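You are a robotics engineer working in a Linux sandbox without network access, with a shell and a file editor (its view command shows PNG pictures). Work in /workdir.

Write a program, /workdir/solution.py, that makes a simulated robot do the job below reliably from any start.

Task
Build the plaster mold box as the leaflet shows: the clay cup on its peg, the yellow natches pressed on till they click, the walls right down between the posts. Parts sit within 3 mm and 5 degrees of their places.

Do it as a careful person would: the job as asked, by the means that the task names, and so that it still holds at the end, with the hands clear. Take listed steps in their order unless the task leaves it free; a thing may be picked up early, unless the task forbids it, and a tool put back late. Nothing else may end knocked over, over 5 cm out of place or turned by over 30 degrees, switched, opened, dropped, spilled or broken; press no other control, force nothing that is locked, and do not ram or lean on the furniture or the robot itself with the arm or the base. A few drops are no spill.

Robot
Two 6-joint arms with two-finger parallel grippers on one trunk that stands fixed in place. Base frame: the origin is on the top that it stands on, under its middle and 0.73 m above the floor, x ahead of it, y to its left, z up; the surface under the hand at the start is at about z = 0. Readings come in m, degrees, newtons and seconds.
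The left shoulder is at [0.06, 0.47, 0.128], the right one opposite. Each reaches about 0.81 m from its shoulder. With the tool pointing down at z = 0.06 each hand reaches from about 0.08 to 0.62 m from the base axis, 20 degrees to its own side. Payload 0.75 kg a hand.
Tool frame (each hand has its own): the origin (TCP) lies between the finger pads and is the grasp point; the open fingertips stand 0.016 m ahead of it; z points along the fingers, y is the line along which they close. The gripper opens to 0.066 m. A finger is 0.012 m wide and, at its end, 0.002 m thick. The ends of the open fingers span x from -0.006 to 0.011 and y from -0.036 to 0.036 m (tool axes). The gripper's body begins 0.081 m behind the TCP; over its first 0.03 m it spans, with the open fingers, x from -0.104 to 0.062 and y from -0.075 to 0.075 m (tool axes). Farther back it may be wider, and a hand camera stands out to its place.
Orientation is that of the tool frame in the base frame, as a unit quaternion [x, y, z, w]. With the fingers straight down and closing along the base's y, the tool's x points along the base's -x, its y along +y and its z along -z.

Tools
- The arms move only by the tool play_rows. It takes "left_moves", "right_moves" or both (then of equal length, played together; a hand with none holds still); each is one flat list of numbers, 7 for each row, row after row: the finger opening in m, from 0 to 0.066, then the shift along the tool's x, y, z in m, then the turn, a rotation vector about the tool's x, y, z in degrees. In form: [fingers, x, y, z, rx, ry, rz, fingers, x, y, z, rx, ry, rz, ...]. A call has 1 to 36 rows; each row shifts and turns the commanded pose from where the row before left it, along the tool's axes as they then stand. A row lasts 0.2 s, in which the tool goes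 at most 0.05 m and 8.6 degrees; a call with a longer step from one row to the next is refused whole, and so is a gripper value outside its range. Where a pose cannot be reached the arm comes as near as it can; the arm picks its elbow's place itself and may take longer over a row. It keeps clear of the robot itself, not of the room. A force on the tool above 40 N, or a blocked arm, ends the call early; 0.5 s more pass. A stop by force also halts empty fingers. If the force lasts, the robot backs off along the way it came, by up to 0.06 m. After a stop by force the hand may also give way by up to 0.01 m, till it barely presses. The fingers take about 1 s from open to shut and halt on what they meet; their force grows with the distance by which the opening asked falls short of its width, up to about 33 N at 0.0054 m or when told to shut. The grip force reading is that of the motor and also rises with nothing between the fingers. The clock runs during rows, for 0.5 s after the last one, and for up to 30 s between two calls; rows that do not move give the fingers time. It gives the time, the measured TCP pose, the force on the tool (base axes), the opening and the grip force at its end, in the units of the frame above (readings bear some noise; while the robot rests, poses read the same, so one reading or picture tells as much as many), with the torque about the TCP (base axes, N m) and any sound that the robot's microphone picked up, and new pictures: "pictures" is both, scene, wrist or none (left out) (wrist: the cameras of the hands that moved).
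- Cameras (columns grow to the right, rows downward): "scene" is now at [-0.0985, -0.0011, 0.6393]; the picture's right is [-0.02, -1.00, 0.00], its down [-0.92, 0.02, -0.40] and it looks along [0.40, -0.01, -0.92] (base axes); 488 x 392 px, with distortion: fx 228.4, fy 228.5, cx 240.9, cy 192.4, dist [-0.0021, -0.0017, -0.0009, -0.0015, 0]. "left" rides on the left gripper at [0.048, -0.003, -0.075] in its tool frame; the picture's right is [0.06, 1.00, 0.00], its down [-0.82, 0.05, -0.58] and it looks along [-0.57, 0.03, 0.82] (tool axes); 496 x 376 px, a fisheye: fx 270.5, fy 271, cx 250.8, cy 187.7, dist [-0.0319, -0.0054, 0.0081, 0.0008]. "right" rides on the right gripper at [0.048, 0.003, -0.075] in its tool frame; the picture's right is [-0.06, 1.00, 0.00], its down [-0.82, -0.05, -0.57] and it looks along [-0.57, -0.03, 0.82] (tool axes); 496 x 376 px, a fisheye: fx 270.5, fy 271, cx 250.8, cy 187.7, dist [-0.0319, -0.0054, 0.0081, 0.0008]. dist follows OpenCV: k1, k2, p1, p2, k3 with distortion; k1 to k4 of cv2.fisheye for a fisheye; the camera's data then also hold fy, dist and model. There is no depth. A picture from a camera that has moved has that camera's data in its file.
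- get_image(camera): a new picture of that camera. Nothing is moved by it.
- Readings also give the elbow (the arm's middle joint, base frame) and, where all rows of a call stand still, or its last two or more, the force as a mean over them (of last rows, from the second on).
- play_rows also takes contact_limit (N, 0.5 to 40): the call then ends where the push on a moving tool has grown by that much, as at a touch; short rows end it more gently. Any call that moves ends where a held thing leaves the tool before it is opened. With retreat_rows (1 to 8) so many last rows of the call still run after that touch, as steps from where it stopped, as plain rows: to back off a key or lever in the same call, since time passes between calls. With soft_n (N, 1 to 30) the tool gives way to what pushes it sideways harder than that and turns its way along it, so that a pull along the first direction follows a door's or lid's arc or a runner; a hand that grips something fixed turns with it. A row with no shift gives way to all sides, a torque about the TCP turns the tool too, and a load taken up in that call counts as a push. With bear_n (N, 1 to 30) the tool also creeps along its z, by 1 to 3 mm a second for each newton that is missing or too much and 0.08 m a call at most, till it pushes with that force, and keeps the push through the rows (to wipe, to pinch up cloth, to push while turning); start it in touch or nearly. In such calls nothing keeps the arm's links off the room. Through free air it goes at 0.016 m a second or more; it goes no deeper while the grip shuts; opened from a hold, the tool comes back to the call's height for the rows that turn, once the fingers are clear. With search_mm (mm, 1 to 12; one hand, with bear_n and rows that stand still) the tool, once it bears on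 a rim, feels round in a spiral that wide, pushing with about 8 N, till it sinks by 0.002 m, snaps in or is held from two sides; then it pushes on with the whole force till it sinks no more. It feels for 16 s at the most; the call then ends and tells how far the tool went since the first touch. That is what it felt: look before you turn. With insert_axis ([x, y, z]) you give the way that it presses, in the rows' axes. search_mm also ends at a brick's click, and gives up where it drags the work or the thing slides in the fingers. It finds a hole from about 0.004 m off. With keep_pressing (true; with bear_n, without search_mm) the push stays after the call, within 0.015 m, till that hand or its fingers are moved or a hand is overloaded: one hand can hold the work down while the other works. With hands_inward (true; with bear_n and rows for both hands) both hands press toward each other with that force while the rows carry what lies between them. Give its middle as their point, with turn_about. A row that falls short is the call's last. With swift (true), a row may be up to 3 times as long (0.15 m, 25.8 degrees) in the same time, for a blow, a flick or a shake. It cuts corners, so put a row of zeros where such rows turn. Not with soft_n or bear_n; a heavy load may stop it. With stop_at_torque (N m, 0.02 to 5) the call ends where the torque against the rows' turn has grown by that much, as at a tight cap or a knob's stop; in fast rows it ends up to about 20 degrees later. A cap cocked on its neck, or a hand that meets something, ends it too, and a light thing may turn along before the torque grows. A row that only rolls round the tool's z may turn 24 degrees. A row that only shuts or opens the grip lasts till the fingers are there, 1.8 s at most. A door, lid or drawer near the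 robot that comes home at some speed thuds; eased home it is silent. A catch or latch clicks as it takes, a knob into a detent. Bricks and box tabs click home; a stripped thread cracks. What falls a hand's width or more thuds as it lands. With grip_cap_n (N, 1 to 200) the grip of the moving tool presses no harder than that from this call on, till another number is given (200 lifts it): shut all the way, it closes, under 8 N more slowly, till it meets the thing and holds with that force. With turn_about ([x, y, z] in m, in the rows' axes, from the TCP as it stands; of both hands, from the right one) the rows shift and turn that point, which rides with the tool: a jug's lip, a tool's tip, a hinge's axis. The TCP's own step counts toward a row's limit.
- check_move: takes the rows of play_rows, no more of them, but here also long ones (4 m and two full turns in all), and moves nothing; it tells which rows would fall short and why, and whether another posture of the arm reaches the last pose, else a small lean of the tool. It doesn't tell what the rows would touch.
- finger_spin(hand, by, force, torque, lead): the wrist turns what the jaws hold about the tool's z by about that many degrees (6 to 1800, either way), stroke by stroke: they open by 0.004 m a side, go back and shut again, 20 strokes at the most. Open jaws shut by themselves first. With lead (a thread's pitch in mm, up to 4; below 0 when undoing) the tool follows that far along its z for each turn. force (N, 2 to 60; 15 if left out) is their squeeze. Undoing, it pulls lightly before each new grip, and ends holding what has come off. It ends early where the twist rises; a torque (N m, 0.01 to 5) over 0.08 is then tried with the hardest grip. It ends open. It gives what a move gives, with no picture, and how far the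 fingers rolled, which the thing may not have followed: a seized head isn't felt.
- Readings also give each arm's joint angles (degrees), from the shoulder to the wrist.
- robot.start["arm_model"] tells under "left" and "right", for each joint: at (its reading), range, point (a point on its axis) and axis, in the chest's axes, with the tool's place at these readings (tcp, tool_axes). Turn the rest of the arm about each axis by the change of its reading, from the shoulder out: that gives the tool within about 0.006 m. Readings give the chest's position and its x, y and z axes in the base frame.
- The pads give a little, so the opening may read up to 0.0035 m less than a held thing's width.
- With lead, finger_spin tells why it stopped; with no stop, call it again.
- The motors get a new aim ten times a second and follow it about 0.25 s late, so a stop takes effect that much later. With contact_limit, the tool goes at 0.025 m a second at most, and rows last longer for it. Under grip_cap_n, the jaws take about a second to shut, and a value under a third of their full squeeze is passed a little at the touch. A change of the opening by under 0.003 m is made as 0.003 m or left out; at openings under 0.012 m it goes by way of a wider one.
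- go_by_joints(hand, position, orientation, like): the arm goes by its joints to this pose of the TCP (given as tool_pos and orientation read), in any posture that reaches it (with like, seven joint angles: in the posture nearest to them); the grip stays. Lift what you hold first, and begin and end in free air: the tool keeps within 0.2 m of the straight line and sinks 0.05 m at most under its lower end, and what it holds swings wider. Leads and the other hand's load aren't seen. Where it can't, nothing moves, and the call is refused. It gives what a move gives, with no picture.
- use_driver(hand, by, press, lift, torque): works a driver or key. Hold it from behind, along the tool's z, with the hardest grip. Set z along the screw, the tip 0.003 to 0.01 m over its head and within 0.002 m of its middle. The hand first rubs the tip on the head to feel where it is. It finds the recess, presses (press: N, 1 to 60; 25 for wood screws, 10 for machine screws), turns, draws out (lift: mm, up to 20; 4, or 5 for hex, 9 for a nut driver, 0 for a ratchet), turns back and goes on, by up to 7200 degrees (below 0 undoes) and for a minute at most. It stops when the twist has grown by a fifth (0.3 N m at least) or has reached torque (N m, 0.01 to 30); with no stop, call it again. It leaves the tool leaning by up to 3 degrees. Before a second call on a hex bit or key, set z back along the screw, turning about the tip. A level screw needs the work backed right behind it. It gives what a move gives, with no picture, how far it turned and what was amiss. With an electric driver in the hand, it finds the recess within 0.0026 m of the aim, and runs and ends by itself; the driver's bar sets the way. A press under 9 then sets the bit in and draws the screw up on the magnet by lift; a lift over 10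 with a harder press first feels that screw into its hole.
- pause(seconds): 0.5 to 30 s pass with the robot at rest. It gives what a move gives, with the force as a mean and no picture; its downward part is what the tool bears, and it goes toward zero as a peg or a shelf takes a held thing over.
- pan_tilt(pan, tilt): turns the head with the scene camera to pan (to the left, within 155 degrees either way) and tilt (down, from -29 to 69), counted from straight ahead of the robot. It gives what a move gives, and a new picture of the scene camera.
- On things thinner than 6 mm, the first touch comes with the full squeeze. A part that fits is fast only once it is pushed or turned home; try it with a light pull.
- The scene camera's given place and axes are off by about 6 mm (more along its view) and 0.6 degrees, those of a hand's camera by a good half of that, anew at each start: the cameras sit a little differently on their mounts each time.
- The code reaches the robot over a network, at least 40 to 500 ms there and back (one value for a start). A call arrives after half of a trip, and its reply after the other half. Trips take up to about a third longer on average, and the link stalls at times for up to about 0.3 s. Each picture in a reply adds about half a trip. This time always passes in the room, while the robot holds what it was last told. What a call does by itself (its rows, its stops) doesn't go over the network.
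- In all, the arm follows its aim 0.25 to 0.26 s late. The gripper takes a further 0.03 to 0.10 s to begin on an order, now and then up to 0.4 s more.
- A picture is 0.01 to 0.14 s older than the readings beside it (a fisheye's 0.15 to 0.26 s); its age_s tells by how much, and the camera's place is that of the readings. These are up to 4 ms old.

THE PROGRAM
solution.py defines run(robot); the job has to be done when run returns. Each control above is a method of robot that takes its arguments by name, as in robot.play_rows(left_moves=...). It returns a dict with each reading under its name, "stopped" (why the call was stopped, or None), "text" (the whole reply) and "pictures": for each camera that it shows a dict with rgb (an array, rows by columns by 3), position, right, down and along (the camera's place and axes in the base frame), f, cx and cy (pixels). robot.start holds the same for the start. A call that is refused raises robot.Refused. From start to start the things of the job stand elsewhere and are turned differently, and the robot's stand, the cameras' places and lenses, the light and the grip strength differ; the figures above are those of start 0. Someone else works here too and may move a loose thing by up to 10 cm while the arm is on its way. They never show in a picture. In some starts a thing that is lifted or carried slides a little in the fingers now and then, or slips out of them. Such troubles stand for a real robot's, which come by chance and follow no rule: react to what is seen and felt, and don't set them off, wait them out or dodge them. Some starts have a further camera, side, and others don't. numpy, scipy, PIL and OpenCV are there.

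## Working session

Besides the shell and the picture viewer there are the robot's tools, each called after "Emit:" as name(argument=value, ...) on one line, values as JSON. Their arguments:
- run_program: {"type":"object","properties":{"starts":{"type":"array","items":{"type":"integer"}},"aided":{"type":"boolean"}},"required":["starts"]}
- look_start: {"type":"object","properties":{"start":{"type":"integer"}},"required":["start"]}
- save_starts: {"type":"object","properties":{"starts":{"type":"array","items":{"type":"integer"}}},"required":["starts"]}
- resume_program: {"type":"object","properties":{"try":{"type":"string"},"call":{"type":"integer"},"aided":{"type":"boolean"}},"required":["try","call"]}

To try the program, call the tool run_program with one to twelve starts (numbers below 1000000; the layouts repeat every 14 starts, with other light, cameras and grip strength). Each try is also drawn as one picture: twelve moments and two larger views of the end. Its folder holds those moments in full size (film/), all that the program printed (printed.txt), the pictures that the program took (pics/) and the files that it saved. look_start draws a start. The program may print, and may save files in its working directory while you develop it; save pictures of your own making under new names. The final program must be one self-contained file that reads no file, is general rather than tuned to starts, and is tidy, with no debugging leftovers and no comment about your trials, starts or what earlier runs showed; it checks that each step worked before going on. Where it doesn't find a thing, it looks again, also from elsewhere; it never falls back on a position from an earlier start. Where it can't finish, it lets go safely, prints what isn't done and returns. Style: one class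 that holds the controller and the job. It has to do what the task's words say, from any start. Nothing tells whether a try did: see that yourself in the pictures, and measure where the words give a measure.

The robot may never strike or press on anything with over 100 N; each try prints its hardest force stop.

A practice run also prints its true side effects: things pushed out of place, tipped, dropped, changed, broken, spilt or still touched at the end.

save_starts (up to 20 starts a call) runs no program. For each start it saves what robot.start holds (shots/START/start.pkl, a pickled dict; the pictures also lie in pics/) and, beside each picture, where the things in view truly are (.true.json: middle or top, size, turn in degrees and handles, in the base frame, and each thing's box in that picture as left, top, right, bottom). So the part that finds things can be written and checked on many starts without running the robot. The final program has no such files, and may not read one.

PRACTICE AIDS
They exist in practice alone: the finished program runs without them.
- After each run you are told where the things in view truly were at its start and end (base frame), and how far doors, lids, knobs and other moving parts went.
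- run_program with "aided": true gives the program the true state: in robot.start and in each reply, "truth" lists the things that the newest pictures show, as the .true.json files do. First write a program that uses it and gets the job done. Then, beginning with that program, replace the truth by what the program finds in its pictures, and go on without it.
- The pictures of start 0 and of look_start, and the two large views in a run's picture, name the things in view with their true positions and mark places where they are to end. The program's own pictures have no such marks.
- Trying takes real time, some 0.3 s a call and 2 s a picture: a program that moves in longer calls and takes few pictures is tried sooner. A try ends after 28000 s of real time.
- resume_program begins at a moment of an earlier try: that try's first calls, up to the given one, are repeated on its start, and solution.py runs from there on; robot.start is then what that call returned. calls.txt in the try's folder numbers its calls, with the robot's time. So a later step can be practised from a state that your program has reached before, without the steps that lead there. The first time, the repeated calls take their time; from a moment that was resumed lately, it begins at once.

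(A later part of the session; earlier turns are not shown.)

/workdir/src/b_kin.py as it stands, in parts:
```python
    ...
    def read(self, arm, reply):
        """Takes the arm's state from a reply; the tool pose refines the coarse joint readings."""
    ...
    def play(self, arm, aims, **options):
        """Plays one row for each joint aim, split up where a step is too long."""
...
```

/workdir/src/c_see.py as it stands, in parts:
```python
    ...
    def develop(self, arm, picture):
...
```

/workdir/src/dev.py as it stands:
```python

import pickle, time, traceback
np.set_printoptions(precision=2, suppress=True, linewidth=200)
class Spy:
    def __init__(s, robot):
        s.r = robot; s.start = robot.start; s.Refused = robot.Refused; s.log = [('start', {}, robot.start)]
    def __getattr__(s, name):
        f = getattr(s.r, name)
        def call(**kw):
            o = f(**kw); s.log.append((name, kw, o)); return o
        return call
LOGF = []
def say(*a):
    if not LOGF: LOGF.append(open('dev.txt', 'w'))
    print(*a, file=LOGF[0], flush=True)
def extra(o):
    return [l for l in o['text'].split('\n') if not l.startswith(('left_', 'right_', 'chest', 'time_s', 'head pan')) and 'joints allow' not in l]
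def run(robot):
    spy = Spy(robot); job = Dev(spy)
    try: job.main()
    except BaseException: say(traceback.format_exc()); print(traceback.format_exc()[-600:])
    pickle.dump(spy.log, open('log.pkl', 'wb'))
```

```bash
cd /workdir && ls && cat mk.sh && cat src/a_head.py src/b_kin.py
```

```text
__pycache__
e1.py
fits.pkl
he.pkl
kin0.py
lib.py
mk.sh
mont.py
pics
plot.py
runs
shots
solution.py
src
start0
t1.py
t2.py
t3.py
t4.py
t5.py
t6.py
t7.py
v
vis0.py
xlib.py
#!/bin/bash
# mk.sh [dev script]: builds solution.py (and lib.py for offline use)
cat src/[a-c]_*.py $(ls src/[d-y]_*.py 2>/dev/null) > lib.py
if [ -n "$1" ]; then cat lib.py src/dev.py "$1" > solution.py; else cat lib.py src/z_*.py > solution.py; fi
python3 -m py_compile solution.py
"""Builds the plaster mold box: clay cup, three natches, four corner posts, four walls."""
from types import SimpleNamespace

import cv2
import numpy as np
from scipy.optimize import least_squares
from scipy.spatial.transform import Rotation

# Sizes of the kit, in metres.
BOARD_HALF, BOARD_TOP = 0.100, 0.024
SOCKET_AT, SOCKET_HALF, SOCKET_DEPTH = 0.070, 0.0124, 0.020
POST_HALF, POST_LENGTH, SLOT_HALF, CORE_HALF = 0.012, 0.098, 0.0037, 0.006
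WALL_HALF, WALL_THICK, WALL_HEIGHT, RACK_FLOOR = 0.0635, 0.006, 0.076, 0.012

# The robot.
JOINTS = [0, 1, 3, 4, 5, 6]
OPEN = 0.066
UP = np.array([0.0, 0.0, 1.0])
# Straight silhouette edges of a finger: (x, distance outward from the pad, z) at both ends.
FINGER_EDGES = np.array([[[8.76, 3.14, 13.26], [14.75, 15.66, -15.9]],
                         [[-3.62, 0.62, 9.29], [-17.16, 4.49, -29.76]]]) * 1e-3
# Spread of an arm's unknowns: base pose, joint offsets, camera mount, sag under gravity.
CALIBRATION_SPREAD = np.r_[[0.001] * 3, 0.004, 0.004, 0.02, 0.015, 0.015, 0.06, 0.03, 0.06,
                           [0.005] * 3, [0.005] * 3, 0.001, 0.002, 0.015, 0.015]


class Trouble(Exception):
    """A step did not work out."""


def pose(rotation=np.eye(3), position=(0, 0, 0)):
    out = np.eye(4)
    out[:3, :3], out[:3, 3] = rotation, position
    return out


def shift(x=0.0, y=0.0, z=0.0):
    return pose(position=(x, y, z))


def turn(vector):
    """Rotation matrices of rotation vectors."""
    vector = np.asarray(vector, float)
    angle = np.linalg.norm(vector, axis=-1)[..., None, None] + 1e-12
    cross = np.cross(np.eye(3), vector[..., None, :]) / angle
    return np.eye(3) + np.sin(angle) * cross + (1 - np.cos(angle)) * cross @ cross


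def standing(x, y, z=0.0, yaw=0.0):
    return pose(turn(UP * yaw), (x, y, z))


def pointing(position, yaw, pitch=0.0):
    """A tool pose: fingers down, camera facing `yaw`, fingers swung forward by `pitch`."""
    return pose(turn(UP * yaw) @ turn([0, np.pi - pitch, 0]), position)


def exp(x):
    return pose(turn(x[3:6]), x[:3])


def log(T):
    return np.concatenate([T[..., :3, 3], Rotation.from_matrix(T[..., :3, :3]).as_rotvec()], -1)


def inv(T):
    return np.linalg.inv(T)


def apply(T, points):
    return np.asarray(points) @ T[:3, :3].T + T[:3, 3]


def unit(v):
    return v / (np.linalg.norm(v, axis=-1, keepdims=True) + 1e-12)


def yaw_of(T):
    return np.arctan2(T[1, 0], T[0, 0])


def wrap(angle, period=2 * np.pi):
    return (angle + period / 2) % period - period / 2


def sample(image, pixels, outside=0.0):
    grid = pixels.reshape(-1, pixels.shape[-2], 2).astype(np.float32)
    values = cv2.remap(image, grid[..., 0], grid[..., 1], cv2.INTER_LINEAR, borderValue=outside)
    return values.reshape(pixels.shape[:-1] + image.shape[2:])


def strokes(segments, spacing, margin):
    """Points along line segments, with the direction of the segment at each."""
    points, tangents = [], []
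    for a, b in np.asarray(segments, float):
        length = np.linalg.norm(b - a)
        along = np.linspace(margin, length - margin, max(2, round(length / spacing)))
        points.append(a + along[:, None] * (b - a) / length)
        tangents.append(np.tile((b - a) / length, (len(along), 1)))
    return np.vstack(points), np.vstack(tangents)


def ring(corners, z):
    """The sides of a level polygon as segments."""
    points = np.c_[corners, np.full(len(corners), z)]
    return np.stack([points, np.roll(points, -1, 0)], 1)


def rectangle(half_x, half_y, x=0.0, y=0.0):
    return np.array([(1, 1), (-1, 1), (-1, -1), (1, -1)]) * (half_x, half_y) + (x, y)


class MoldBoxJob:
    """Controller and job. All positions are in the base frame, as the hand cameras see them."""

    def __init__(self, robot):
        self.robot = robot
        self.left, self.right = self.make_arm("left", 1), self.make_arm("right", -1)
        self.board = None

    # ---------------------------------------------------------------- kinematics

    def make_arm(self, name, side):
        start = self.robot.start
        model, chest = start["arm_model"][name], np.array(start["chest position"])
        tool_axes = Rotation.from_matrix(np.array(model["tool_axes"]).T).as_matrix()
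        arm = SimpleNamespace(
            name=name, side=side, q0=np.radians(model["at"])[JOINTS],
            points=np.array(model["point"])[JOINTS] + chest, axes=unit(np.array(model["axis"])[JOINTS]),
            limits=np.radians(model["range"])[JOINTS], tool0=pose(tool_axes, model["tcp"] + chest),
            calibration=np.zeros(len(CALIBRATION_SPREAD)), views=[], bias=np.zeros(6), opening=OPEN)
        self.read(arm, start)
        picture = start["pictures"][name]
        axes = Rotation.from_matrix(np.c_[picture["right"], picture["down"], picture["along"]]).as_matrix()
        arm.mount = inv(arm.tool0) @ pose(axes, picture["position"])
        arm.aim, arm.anchored = arm.q + self.sag(arm, arm.q), False
        return arm

    @staticmethod
    def chain(arm, q):
        """Tool pose as the motors would read it, and each joint's axis and place."""
        turns = turn(arm.axes * (q - arm.q0)[..., None])
        link = np.broadcast_to(np.eye(4), turns.shape[:-2] + (4, 4)).copy()
        link[..., :3, :3] = turns
        link[..., :3, 3] = arm.points - (turns @ arm.points[..., None])[..., 0]
        for j in range(1, 6):
            link[..., j, :, :] = link[..., j - 1, :, :] @ link[..., j, :, :]
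        axes = (link[..., :3, :3] @ arm.axes[..., None])[..., 0]
        points = (link[..., :3, :3] @ arm.points[..., None])[..., 0] + link[..., :3, 3]
        return link[..., 5, :, :] @ arm.tool0, axes, points

    def jacobian(self, arm, q):
        tool, axes, points = self.chain(arm, q)
        return np.c_[np.cross(axes, tool[:3, 3] - points), axes].T

    def gravity(self, arm, q):
        """Rough torque of the arm's own weight about each joint."""
        tool, axes, points = self.chain(arm, q)
        weights = [(1, 8.0, (points[..., 1, :] + points[..., 2, :]) / 2),
                   (3, 8.0, 0.25 * points[..., 2, :] + 0.75 * points[..., 4, :]),
                   (4, 9.0, tool[..., :3, 3] - 0.11 * tool[..., :3, 2])]
        torque = np.zeros(q.shape)
        for last, weight, centre in weights:
            about = (axes * np.cross(centre[..., None, :] - points, -weight * UP)).sum(-1)
            torque[..., :last + 1] += about[..., :last + 1]
        return torque

    def tool(self, arm, q=None, calibration=None):
        """Where the tool truly is at the motor readings q."""
        q = arm.q if q is None else q
        c = arm.calibration if calibration is None else calibration
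        bent = q + np.r_[0, c[6:11]] + np.r_[0, c[17:21], 0] * self.gravity(arm, q)
        base = shift(*arm.points[0])
        return base @ exp(c[:6]) @ inv(base) @ self.chain(arm, bent)[0]

    @staticmethod
    def lens(arm, calibration=None):
        """The camera's pose in the tool frame."""
        return arm.mount @ exp((arm.calibration if calibration is None else calibration)[11:17])

    def solve(self, arm, target, q=None):
        """Motor readings that put the tool at the target, or None where it is out of easy reach."""
        if q is None:
            wrist = apply(target, (0, 0, -0.2)) - arm.points[1]
            home = self.chain(arm, arm.q0)[2][4] - arm.points[1]
            swing = wrap(np.arctan2(wrist[1], wrist[0]) - np.arctan2(home[1], home[0]))
            q = np.array([arm.q0[0] + swing * arm.axes[0, 2], 0.0, 1.6, 0.0, 1.5, 0.0])
            roll = log(inv(self.chain(arm, q)[0]) @ target)[5]
            q[5] = roll * np.sign(arm.axes[5] @ arm.tool0[:3, 2])
        for _ in range(40):
            now = self.tool(arm, q)
            error = np.r_[target[:3, 3] - now[:3, 3], log(target @ inv(now))[3:]]
            if np.abs(error).max() < 1e-5:
                within = (q > arm.limits[:, 0] + 0.05) & (q < arm.limits[:, 1] - 0.05)
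                return q if within.all() and q[2] > 0.45 else None
            jacobian = self.jacobian(arm, q)
            step = np.linalg.solve(jacobian.T @ jacobian + 1e-5 * np.eye(6), jacobian.T @ error)
            q = q + step * min(1.0, 0.4 / np.abs(step).max())
        return None

    # ---------------------------------------------------------------- motion

    def read(self, arm, reply):
        """Takes the arm's state from a reply; the tool pose refines the coarse joint readings."""
        q = np.radians(reply[arm.name + "_joint angles"])[JOINTS]
        seen = pose(Rotation.from_quat(reply[arm.name + "_orientation"]).as_matrix(), reply[arm.name + "_tool_pos"])
        tool = self.chain(arm, q)[0]
        error = np.r_[seen[:3, 3] - tool[:3, 3], log(seen @ inv(tool))[3:]]
        weight = np.repeat([10.0, 1.7], 3)
        system = np.r_[self.jacobian(arm, q) * weight[:, None], np.eye(6)]
        arm.q = q + np.linalg.lstsq(system, np.r_[error * weight, np.zeros(6)], rcond=None)[0]
        arm.width, arm.reply = reply[arm.name + "_width"], reply

    def sag(self, arm, q):
        """How far each joint's aim must lie from where it is to rest."""
        return np.radians([0, -0.135, -0.11, 0, 0, 0]) * self.gravity(arm, q) + arm.bias

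    def friction(self, arm, q):
        """How far each joint trails its aim while it moves."""
        return np.radians([0.15, 0.2, 0.42, 0.2, 0.2, 0.15]
                          + np.array([0, 0.07, 0, 0, 0, 0]) * np.abs(self.gravity(arm, q)))

    def play(self, arm, aims, **options):
        """Plays one row for each joint aim, split up where a step is too long."""
        steps, last = [], arm.aim
        for aim in aims:
            step = log(inv(self.chain(arm, last)[0]) @ self.chain(arm, aim)[0])
            count = int(max(np.linalg.norm(step[:3]) / 0.04, np.linalg.norm(step[3:]) / 0.13)) + 1
            steps += [last + (aim - last) * (k + 1) / count for k in range(count)]
            last = aim
        pictures = options.pop("pictures", "none")
        for first in range(0, len(steps), 36):
            tools = self.chain(arm, np.array([arm.aim] + steps[first:first + 36]))[0]
            rows = log(inv(tools[:-1]) @ tools[1:])
            rows = np.c_[np.full(len(rows), arm.opening), rows[:, :3], np.degrees(rows[:, 3:])]
            reply = self.robot.play_rows(**{arm.name + "_moves": rows.ravel().tolist()}, **options,
                                         pictures=pictures if first + 36 >= len(steps) else "none")
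            self.read(arm, reply)
            arm.aim = steps[first:first + 36][-1]
            if reply["stopped"] or "out of reach" in reply["text"]:
                arm.aim, arm.anchored = arm.q + self.sag(arm, arm.q), False
                return False
        return True

    def anchor(self, arm):
        """Gives the arm an absolute aim at the place where it stands, in free air."""
        arm.bias = np.zeros(6)
        aim = arm.q + self.sag(arm, arm.q)
        tool = self.chain(arm, aim)[0]
        reply = self.robot.go_by_joints(
            hand=arm.name, position=tool[:3, 3].tolist(),
            orientation=Rotation.from_matrix(tool[:3, :3]).as_quat().tolist(),
            like=np.degrees(np.insert(aim, 2, 0.0)).tolist())
        self.read(arm, reply)
        arm.aim, arm.anchored = aim, True

    def follow(self, arm, path, learn=True, **options):
        """Goes through joint positions, leading each joint by its friction, and comes to rest."""
        path = np.array([arm.q] + list(path))
        steps = np.diff(path, axis=0)
        lead = np.tanh(steps / (np.radians(0.06) / len(steps)))
        aims = path[1:] + self.sag(arm, path[1:]) + lead * self.friction(arm, path[1:])
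        rest = path[-1] + self.sag(arm, path[-1])
        if not self.play(arm, [*aims, aims[-1], aims[-1], rest], **options):
            return False
        if learn:
            arm.bias += 0.3 * np.clip(path[-1] - arm.q, -0.02, 0.02)
        return True

    def line(self, arm, target, step=0.012, start=None):
        """Joint positions along the straight line to the target."""
        q = arm.q if start is None else start
        begin = self.tool(arm, q)
        way = np.r_[target[:3, 3] - begin[:3, 3], log(target @ inv(begin))[3:]]
        count = int(max(np.linalg.norm(way[:3]) / step, np.linalg.norm(way[3:]) / 0.08)) + 1
        path = []
        for k in np.arange(1, count + 1) / count:
            q = self.solve(arm, pose(turn(k * way[3:]) @ begin[:3, :3], begin[:3, 3] + k * way[:3]), q)
            if q is None:
                raise Trouble(f"the {arm.name} arm cannot reach its goal")
            path.append(q)
        return path

    def move(self, arm, target, step=0.012, **options):
        if not self.follow(arm, self.line(arm, target, step), **options):
            raise Trouble(f"the {arm.name} arm was stopped on its way")

    def swing(self, arm, target):
        """Joint positions to the target, turning the joints evenly but keeping the height on a line."""
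        goal = self.solve(arm, target)
        if goal is None:
            raise Trouble(f"the {arm.name} arm cannot reach its goal")
        begin = self.tool(arm)
        count = int(max(np.abs(goal - arm.q).max() / 0.09, np.linalg.norm((target - begin)[:3, 3]) / 0.025)) + 3
        path = []
        for k in (1 - np.cos(np.pi * np.arange(1, count + 1) / count)) / 4 + np.arange(1, count + 1) / count / 2:
            q = arm.q + k * (goal - arm.q)
            level = self.tool(arm, q)
            level[2, 3] = begin[2, 3] + k * (target[2, 3] - begin[2, 3])
            exact = self.solve(arm, level, q)
            path.append(q if exact is None else exact)
        return path

    def travel(self, arm, target, **options):
        if not self.follow(arm, self.swing(arm, target), **options):
            raise Trouble(f"the {arm.name} arm was stopped on its way")

    def settle(self, arm, target, tolerance, point=(0, 0, 0), tries=5):
        """Corrects the arm till a point of the tool is where the target has it."""
        for _ in range(tries):
            miss = apply(target, point) - apply(self.tool(arm), point)
            if np.linalg.norm(miss * (1, 1, 0.5)) < tolerance:
                return True
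            self.move(arm, target)
        return False

    def fingers(self, arm, opening, **options):
        arm.opening = opening
        self.play(arm, [arm.aim] * 3, **options)
```

```bash
cd /workdir && cat src/c_see.py src/dev.py e1.py
```

```text
    # ---------------------------------------------------------------- pictures

    def view(self, arm):
        """The hand camera's picture at the arm's present place."""
        picture = arm.reply["pictures"].get(arm.name)
        if picture is None:
            self.read(arm, self.robot.get_image(camera=arm.name))
            picture = arm.reply["pictures"][arm.name]
        return self.develop(arm, picture)

    def develop(self, arm, picture):
        image = picture["rgb"].astype(np.float32)
        view = SimpleNamespace(
            arm=arm, image=image, q=arm.q, width=arm.width, camera=self.tool(arm) @ self.lens(arm),
            focal=np.array([picture["f"], picture["fy"]]), centre=np.array([picture["cx"], picture["cy"]]),
            distortion=np.array(picture["dist"]), blue=image[..., 2] - image[..., 0])
        soft = cv2.GaussianBlur(image, (0, 0), 1)
        dark = ((soft.max(2) < 78) & (soft[..., 2] - soft[..., 0] < 14)).astype(np.uint8)
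        dark = cv2.morphologyEx(dark, cv2.MORPH_OPEN, np.ones((5, 5), np.uint8))
        labels = cv2.connectedComponents(dark)[1]
        at_border = np.unique(np.r_[labels[:, 0], labels[:, -1], labels[-1]])
        own = np.isin(labels, at_border[at_border > 0]).astype(np.uint8)
        view.free = 1 - cv2.dilate(own, np.ones((5, 5), np.uint8)).astype(np.float32)
        return view

    @staticmethod
    def project(view, points, camera=None):
        seen = apply(inv(view.camera if camera is None else camera), points)
        radius = np.hypot(seen[..., 0], seen[..., 1]) + 1e-12
        angle = np.minimum(np.arctan2(radius, seen[..., 2]), 1.6)
        bent = angle * np.polyval(np.r_[view.distortion[::-1], 1], angle ** 2)
        return seen[..., :2] * (bent / radius)[..., None] * view.focal + view.centre

    @staticmethod
    def ground(view, pixels, z):
        """Where the rays through the pixels meet the level z."""
        flat = (np.asarray(pixels, float) - view.centre) / view.focal
        angle = bent = np.linalg.norm(flat, axis=-1, keepdims=True) + 1e-12
        for _ in range(6):
            angle = bent / np.polyval(np.r_[view.distortion[::-1], 1], angle ** 2)
        rays = np.concatenate([flat * np.sin(angle) / bent, np.cos(angle)], -1) @ view.camera[:3, :3].T
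        return view.camera[:3, 3] + rays * (z - view.camera[2, 3]) / np.minimum(rays[..., 2:], -1e-3)

    def normals(self, view, points, tangents, camera=None):
        """Pixels of edge points, and their normals: outward for an outline that runs anticlockwise."""
        pixels = self.project(view, points, camera)
        along = unit(self.project(view, points + 1e-4 * tangents, camera) - pixels)
        return pixels, np.c_[-along[:, 1], along[:, 0]]

    @staticmethod
    def edges(signal, pixels, normals, reach, either=False):
        """The nearest strong fall of the signal along each normal: its place, height and inner value."""
        steps = np.arange(-reach - 1.5, reach + 1.51, 0.5)
        profile = sample(signal, pixels[:, None] + steps[:, None] * normals[:, None])
        fall, steps = profile[:, :-4] - profile[:, 4:], steps[2:-2]
        if fall.ndim == 3:
            fall = np.linalg.norm(fall, axis=2)
        elif either:
            fall = np.abs(fall)
        peak = np.zeros(fall.shape, bool)
        peak[:, 1:-1] = (fall[:, 1:-1] >= fall[:, :-2]) & (fall[:, 1:-1] > fall[:, 2:])
        rows = np.arange(len(pixels))
        best = np.clip((peak * fall * np.exp(-0.5 * (steps / reach) ** 2)).argmax(1), 1, len(steps) - 2)
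        before, height, after = fall[rows, best - 1], fall[rows, best], fall[rows, best + 1]
        offset = steps[best] + np.clip(0.25 * (before - after) / (before - 2 * height + after - 1e-6), -0.5, 0.5)
        return pixels + offset[:, None] * normals, height * peak[rows, best], profile[rows, best]

    @staticmethod
    def in_sight(view, pixels, normals):
        return sample(view.free, np.stack([pixels - 2 * normals, pixels + 2 * normals], 1)).min(1) > 0.99

    # ---------------------------------------------------------------- board and calibration

    def spot_board(self, view):
        """Rough pose of the board from the blue square with its four dark sockets."""
        cell = 0.002
        blue = np.where(view.blue > 0.3 * view.image[..., 2] + 5, 1, -1).astype(np.float32) * view.free
        blue[view.image[..., 2] < 85] = -view.free[view.image[..., 2] < 85]
        x, y = np.abs(np.meshgrid(*[np.arange(-65, 66) * cell] * 2))
        template = np.where(np.maximum(x, y) < BOARD_HALF, 1, -1).astype(np.float32)
        template[(abs(x - SOCKET_AT) < SOCKET_HALF) & (abs(y - SOCKET_AT) < SOCKET_HALF)] = -6
        x, y = np.meshgrid(*[np.arange(-140, 141) * cell] * 2)
        best, found = 2500, None
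        for yaw in np.radians(np.arange(-44, 46, 3)):
            frame = standing(0.18, 0, BOARD_TOP, yaw)
            plan = sample(blue, self.project(view, apply(frame, np.stack([x, y, 0 * x], -1))))
            score = cv2.matchTemplate(plan, template, cv2.TM_CCORR)
            row, column = np.unravel_index(score.argmax(), score.shape)
            if score.max() > best:
                best, found = score.max(), frame @ shift((column - 75) * cell, (row - 75) * cell)
        return found

    def fit_board(self, view, board, reaches, spread):
        """The camera's pose over the board from its rim and sockets, and how sure that is."""
        sockets = [ring(rectangle(SOCKET_HALF, SOCKET_HALF, x, y)[::-1], 0) for x, y in rectangle(SOCKET_AT, SOCKET_AT)]
        points, tangents = map(np.vstack, zip(strokes(ring(rectangle(BOARD_HALF, BOARD_HALF), 0), 0.005, 0.003),
                                              strokes(np.vstack(sockets), 0.003, 0.0025)))
        start, x = inv(board) @ view.camera, np.zeros(6)
        for reach in reaches:
            pixels, normals = self.normals(view, points, tangents, start @ exp(x))
            found, height, inner = self.edges(view.blue, pixels, normals, reach)
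            good = (height > 20) & (inner > 45) & self.in_sight(view, found, normals)

            def misfit(x):
                return ((self.project(view, points[good], start @ exp(x)) - found[good]) * normals[good]).sum(1)
            x, information, share = self.robust_fit(misfit, x, spread, max(reach / 6, 0.35))
        return start @ exp(x), information, share * good.sum()

    @staticmethod
    def robust_fit(misfit, x, spread, scale):
        """Least squares on pixel errors with outliers; x is drawn toward zero within its spread.

        Returns x, what the pixels tell about it (inverse covariance) and the share that fits."""
        for _ in range(4):
            error = misfit(x)
            slope = np.stack([misfit(x + 1e-5 * axis) - error for axis in np.eye(len(x))], 1) / 1e-5
            weighted = slope.T / (1 + (error / scale) ** 2) / (2 * scale) ** 2
            information = weighted @ slope
            x = x - np.linalg.solve(information + np.diag(spread ** -2.0), weighted @ error + x / spread ** 2)
        error = misfit(x)
        return x, information, np.mean(np.abs(error) < 2 * scale) if len(error) else 0.0

    def fit_fingers(self, arm, views):
        """The camera's mount from the outlines of the fingers, and how sure that is."""
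        x = np.zeros(6)
        for reach in (25, 15, 8, 4, 2):
            marks = []
            for view in views:
                right = (FINGER_EDGES + (0, view.width / 2, 0))
                right[1] = right[1, ::-1].copy()
                points, tangents = strokes(np.r_[right[:, ::-1], right * (1, -1, 1)], 0.003, 0.0)
                pixels, normals = self.normals(view, points, tangents, arm.mount @ exp(x))
                found, height, inner = self.edges(-np.minimum(view.image.max(2), 110 if reach > 4 else 255),
                                                  pixels, normals, reach)
                good = (height > 25) & (inner > -85) & (found[:, 0] > 20) & (found[:, 0] < view.image.shape[1] - 20)
                marks.append((view, points[good], found[good], normals[good]))

            def misfit(x):
                return np.concatenate([((self.project(view, points, arm.mount @ exp(x)) - found) * normals).sum(1)
                                       for view, points, found, normals in marks])
            x, information, share = self.robust_fit(misfit, x, CALIBRATION_SPREAD[11:17], max(reach / 5, 0.4))
        return x, information * (share > 0.5)

    @staticmethod
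    def whitening(information, floor):
        """Weights for an error with that inverse covariance, trusted no better than the floor."""
        covariance = np.linalg.inv(information + np.eye(6)) + np.diag(np.repeat(floor, 3) ** 2)
        return np.linalg.inv(np.linalg.cholesky(covariance))

    def calibrate(self, arms):
        """Fits the arms' errors and the board's place to all views of the board and the fingers."""
        count = len(CALIBRATION_SPREAD)
        data = [(np.array([view.q for view in arm.views]), inv(np.array([view.over_board for view in arm.views])),
                 np.array([self.whitening(view.information, (2e-4, 6e-4)) for view in arm.views])) for arm in arms]

        def misfit(x):
            errors, board = [], standing(x[0], x[1], BOARD_TOP, x[2])
            for arm, (q, seen, weights), c in zip(arms, data, x[3:].reshape(-1, count)):
                off = log(seen @ inv(board) @ self.tool(arm, q, c) @ self.lens(arm, c))
                off = (weights @ off[..., None])[..., 0]
                errors += [(off / (1 + (off ** 2).sum(1, keepdims=True) / 30) ** 0.25).ravel(), c / CALIBRATION_SPREAD,
                           self.whitening(arm.fingers[1], (3e-4, 1e-3)) @ (c[11:17] - arm.fingers[0])]
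            return np.concatenate(errors)
        start = np.concatenate([[*self.board[:2, 3], yaw_of(self.board)], *[arm.calibration for arm in arms]])
        result = least_squares(misfit, start, x_scale=0.01, max_nfev=25)
        self.board = standing(*result.x[:2], BOARD_TOP, result.x[2])
        for arm, c in zip(arms, result.x[3:].reshape(-1, count)):
            arm.calibration = c
            for view in arm.views:
                view.camera = self.tool(arm, view.q) @ self.lens(arm)
        return result

    def study_board(self, arm):
        """Looks at the board from several sides to learn the arm's true kinematics."""
        stops = [(0.0, 0.12, 0.21, -90, -12), (0.02, 0.06, 0.19, -50, -8), (0.0, 0.02, 0.14, -90, 0),
                 (0.01, -0.04, 0.15, -80, 14), (0.03, 0.03, 0.18, -150, -12), (-0.02, 0.02, 0.17, -5, -12),
                 (-0.03, 0.09, 0.14, -85, -22), (-0.02, 0.2, 0.19, -90, 8)]
        centre, views = np.array([0.175, 0.0]), []
        for x, y, z, yaw, pitch in stops:
            target = pointing((centre[0] + x, centre[1] + arm.side * y, z), np.radians(arm.side * yaw), np.radians(pitch))
            if self.solve(arm, target) is None:
                continue
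            self.travel(arm, target, pictures="wrist")
            view = self.view(arm)
            views.append(view)
            board = self.spot_board(view)
            if board is None:
                continue
            view.over_board, view.information, fitting = self.fit_board(
                view, board, (12, 8, 5, 3, 2, 2), np.repeat([0.02, 0.1], 3))
            if fitting > 70:
                arm.views.append(view)
                centre = board[:2, 3]
                self.board = board if self.board is None else self.board
        if len(arm.views) < 4:
            raise Trouble(f"the {arm.name} hand does not find the board")
        self.fingers(arm, 0.025, pictures="wrist")
        arm.fingers = self.fit_fingers(arm, views + [self.view(arm)])
        self.fingers(arm, OPEN)

    def park(self, arm):
        self.travel(arm, pointing((0.22, arm.side * 0.36, 0.24), np.radians(-40 * arm.side)))


import pickle, time, traceback
np.set_printoptions(precision=2, suppress=True, linewidth=200)
class Spy:
    def __init__(s, robot):
        s.r = robot; s.start = robot.start; s.Refused = robot.Refused; s.log = [('start', {}, robot.start)]
    def __getattr__(s, name):
        f = getattr(s.r, name)
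        def call(**kw):
            o = f(**kw); s.log.append((name, kw, o)); return o
        return call
LOGF = []
def say(*a):
    if not LOGF: LOGF.append(open('dev.txt', 'w'))
    print(*a, file=LOGF[0], flush=True)
def extra(o):
    return [l for l in o['text'].split('\n') if not l.startswith(('left_', 'right_', 'chest', 'time_s', 'head pan')) and 'joints allow' not in l]
def run(robot):
    spy = Spy(robot); job = Dev(spy)
    try: job.main()
    except BaseException: say(traceback.format_exc()); print(traceback.format_exc()[-600:])
    pickle.dump(spy.log, open('log.pkl', 'wb'))
class Dev(MoldBoxJob):
    def main(s):
        for arm in (s.right, s.left):
            s.anchor(arm); s.park(arm)
        for arm in (s.right, s.left):
            s.study_board(arm); s.park(arm)
        t=time.process_time(); r=s.calibrate([s.right, s.left]); say('cal', time.process_time()-t, r.cost, len(r.fun), s.board[:3,3]*1e3, np.degrees(yaw_of(s.board)))
        for arm in (s.right, s.left):
            c=arm.calibration
            say(arm.name, len(arm.views), 'base', c[:3]*1e3, np.degrees(c[3:6]), 'dq', np.degrees(c[6:11]), 'lens', s.lens(arm)[:3,3]*1e3, 'fing', (arm.mount@exp(arm.fingers[0]))[:3,3]*1e3, 'g', c[17:]*100)
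        arm=s.left; rng=np.random.default_rng(0)
        s.travel(arm, pointing((0.17,0.08,0.2),-np.pi/2))
        for k in range(8):
            T=pointing((0.17+rng.uniform(-.06,.06),s.board[1,3]+rng.uniform(-.04,.07),0.125),-np.pi/2,np.radians(15))
            s.move(arm,shift(z=0.03)@T); e=[]
            for i in range(6):
                s.move(arm,T); e.append((apply(s.tool(arm),(0,0,.08))-apply(T,(0,0,.08)))*1e3)
            v=s.view(arm); cam,inf,n=s.fit_board(v,s.board,(4,2,2),np.repeat([0.001,0.003],3))
            P=apply(inv(v.camera),apply(s.tool(arm),(0,0,.08)))
            say(k, np.array(e).round(1).tolist(), 'vis', n, (apply(s.board@cam,P)-apply(v.camera,P))*1e3, 'bias', np.degrees(arm.bias))
```

```bash
cd /workdir && python3 - <<'E'
import re
s=open('src/c_see.py').read()
s=s.replace('''        picture = arm.reply["pictures"].get(arm.name)
        if picture is None:
            self.read(arm, self.robot.get_image(camera=arm.name))
            picture = arm.reply["pictures"][arm.name]
        return self.develop(arm, picture)
''','''        if arm.name not in arm.reply["pictures"]:
            self.play(arm, [arm.aim], pictures="wrist")
        return self.develop(arm, arm.reply["pictures"][arm.name])
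''')
open('src/c_see.py','w').write(s)
E
./mk.sh e1.py
```

```text
(no output)
```

Emit:
run_program(starts=[0])

```text
start 0: the program ran to its end; ended at 220 s after 91 calls; force stops 0; side effects: none; picture: runs/008_start0/film.png
truly, at the start (base frame, m): clay cup model middle [0.124, 0.169, 0.027], turned -74.0 degrees; corner post middle [0.254, 0.139, 0.049], turned -51.0 degrees; corner post middle [0.203, 0.127, 0.049], turned -87.0 degrees; corner post middle [0.243, 0.249, 0.049], turned -60.0 degrees; corner post middle [0.204, 0.299, 0.049], turned -111.0 degrees; cottle wall middle [0.148, -0.192, 0.05], turned 0.0 degrees; cottle wall middle [0.148, -0.238, 0.05], turned 0.0 degrees; cottle wall middle [0.148, -0.284, 0.05], turned 0.0 degrees; cottle wall middle [0.148, -0.33, 0.05], turned 0.0 degrees; yellow natch middle [0.047, 0.253, 0.01], turned 85.0 degrees; yellow natch middle [0.148, 0.236, 0.01], turned 90.0 degrees; yellow natch middle [0.08, 0.313, 0.01], turned 88.0 degrees; totem leaflet middle [0.275, -0.751, 0.133], turned 0.0 degrees; wall rack middle [0.148, -0.261, 0.012], turned -90.0 degrees; glaze jar middle [0.645, -0.72, 0.053], turned 14.0 degrees; mold box leaflet middle [0.396, -0.089, 0.133], turned -88.0 degrees
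truly, at the end (base frame, m): clay cup model middle [0.124, 0.169, 0.027], turned -74.0 degrees; corner post middle [0.254, 0.139, 0.049], turned -51.0 degrees; corner post middle [0.203, 0.127, 0.049], turned -87.0 degrees; corner post middle [0.243, 0.249, 0.049], turned -60.0 degrees; corner post middle [0.204, 0.299, 0.049], turned -111.0 degrees; cottle wall middle [0.148, -0.192, 0.05], turned 0.0 degrees; cottle wall middle [0.148, -0.238, 0.05], turned 0.0 degrees; cottle wall middle [0.148, -0.284, 0.05], turned 0.0 degrees; cottle wall middle [0.148, -0.33, 0.05], turned 0.0 degrees; yellow natch middle [0.047, 0.253, 0.01], turned 85.0 degrees; yellow natch middle [0.148, 0.236, 0.01], turned 90.0 degrees; yellow natch middle [0.08, 0.313, 0.01], turned 88.0 degrees; mold board middle [0.174, -0.017, 0.02], turned -90.0 degrees; mold box leaflet middle [0.396, -0.089, 0.133], turned -88.0 degrees; wall rack middle [0.148, -0.261, 0.012], turned -90.0 degrees; totem leaflet middle [0.275, -0.751, 0.133], turned 0.0 degrees
```

```bash
cd /workdir && cat runs/008_start0/dev.txt
```

```text
cal 0.6038109540000001 29.138822112000675 144 [173.02 -16.83  24.  ] 0.05456120412038121
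right 8 base [ 0.   -0.48 -2.41] [ 0.1   0.33 -0.32] dq [-0.    0.12  1.24  0.12 -2.74] lens [ 49.33   2.29 -73.97] fing [ 49.58   2.08 -74.03] g [-0.03 -0.01 -0.69 -0.44]
left 7 base [-0.    0.48 -1.5 ] [-0.   -0.04  0.22] dq [ 0.59  0.38  0.29  0.25 -0.39] lens [ 43.11  -1.5  -67.82] fing [ 43.34  -1.94 -67.73] g [-0.04 -0.03 -0.39 -0.42]
0 [[-0.9, 0.3, 1.2], [-1.2, 2.6, -2.6], [1.0, -0.4, 1.9], [-0.3, 0.1, -1.1], [1.1, 0.2, 2.0], [-0.3, 0.0, 1.3]] vis 128.0 [ 0.08 -0.41  0.13] bias [-0.06  0.07  0.01  0.07 -0.04 -0.12]
1 [[-0.6, -1.9, -1.3], [-0.2, 0.9, -1.8], [-0.7, -0.4, -0.9], [0.1, -1.2, 0.0], [-0.2, 0.6, -0.3], [-0.5, -0.3, 0.1]] vis 143.0 [-0.16 -0.49 -0.02] bias [-0.16 -0.15  0.22  0.07 -0.09 -0.02]
2 [[0.7, 0.6, 0.1], [-1.3, 1.8, -0.4], [1.6, 0.4, -0.7], [0.3, -0.6, 0.8], [-0.1, 0.9, 0.2], [0.3, 0.4, 0.5]] vis 206.0 [-0.17 -0.55  0.13] bias [-0.07  0.06 -0.06  0.06  0.04  0.09]
3 [[-0.7, -0.5, 1.3], [0.8, -0.6, -0.7], [0.5, -0.2, 0.1], [-0.5, 0.7, -0.1], [-0.4, 0.3, 0.1], [0.4, 0.0, 0.1]] vis 180.0 [-0.04 -0.4   0.26] bias [-0.17  0.    0.11  0.12 -0.08 -0.04]
4 [[-1.2, 0.5, -0.2], [0.5, -0.4, 0.5], [0.0, 0.4, -0.7], [0.3, 0.0, 0.7], [0.4, 0.1, -0.5], [0.2, 1.0, -0.5]] vis 230.0 [-0.07 -0.61 -0.17] bias [-0.11  0.05  0.01  0.08 -0.04  0.06]
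5 [[-0.5, 0.8, -0.4], [-0.5, 1.2, -0.3], [-0.1, -0.0, 1.3], [-0.6, -1.1, 0.4], [-0.1, -1.0, 1.3], [0.4, 1.5, -0.5]] vis 145.0 [-0.32 -0.45  0.23] bias [-0.16  0.24 -0.22  0.15  0.08 -0.16]
6 [[-0.6, -0.1, -1.1], [1.1, 0.2, 0.5], [0.4, -0.1, 0.4], [0.3, -1.8, 0.8], [1.0, -0.2, -0.2], [-0.4, -0.9, -0.4]] vis 144.0 [-0.02 -0.42  0.22] bias [-0.14  0.07  0.04  0.13  0.03 -0.13]
7 [[-0.5, -0.2, 0.1], [0.9, -0.5, -1.0], [-0.1, 0.7, -0.0], [-1.1, 1.1, 0.6], [-0.9, 0.5, 0.4], [0.1, -0.1, 0.4]] vis 138.0 [-0.06 -0.44  0.17] bias [-0.12  0.05  0.04  0.1  -0.02 -0.1 ]
```

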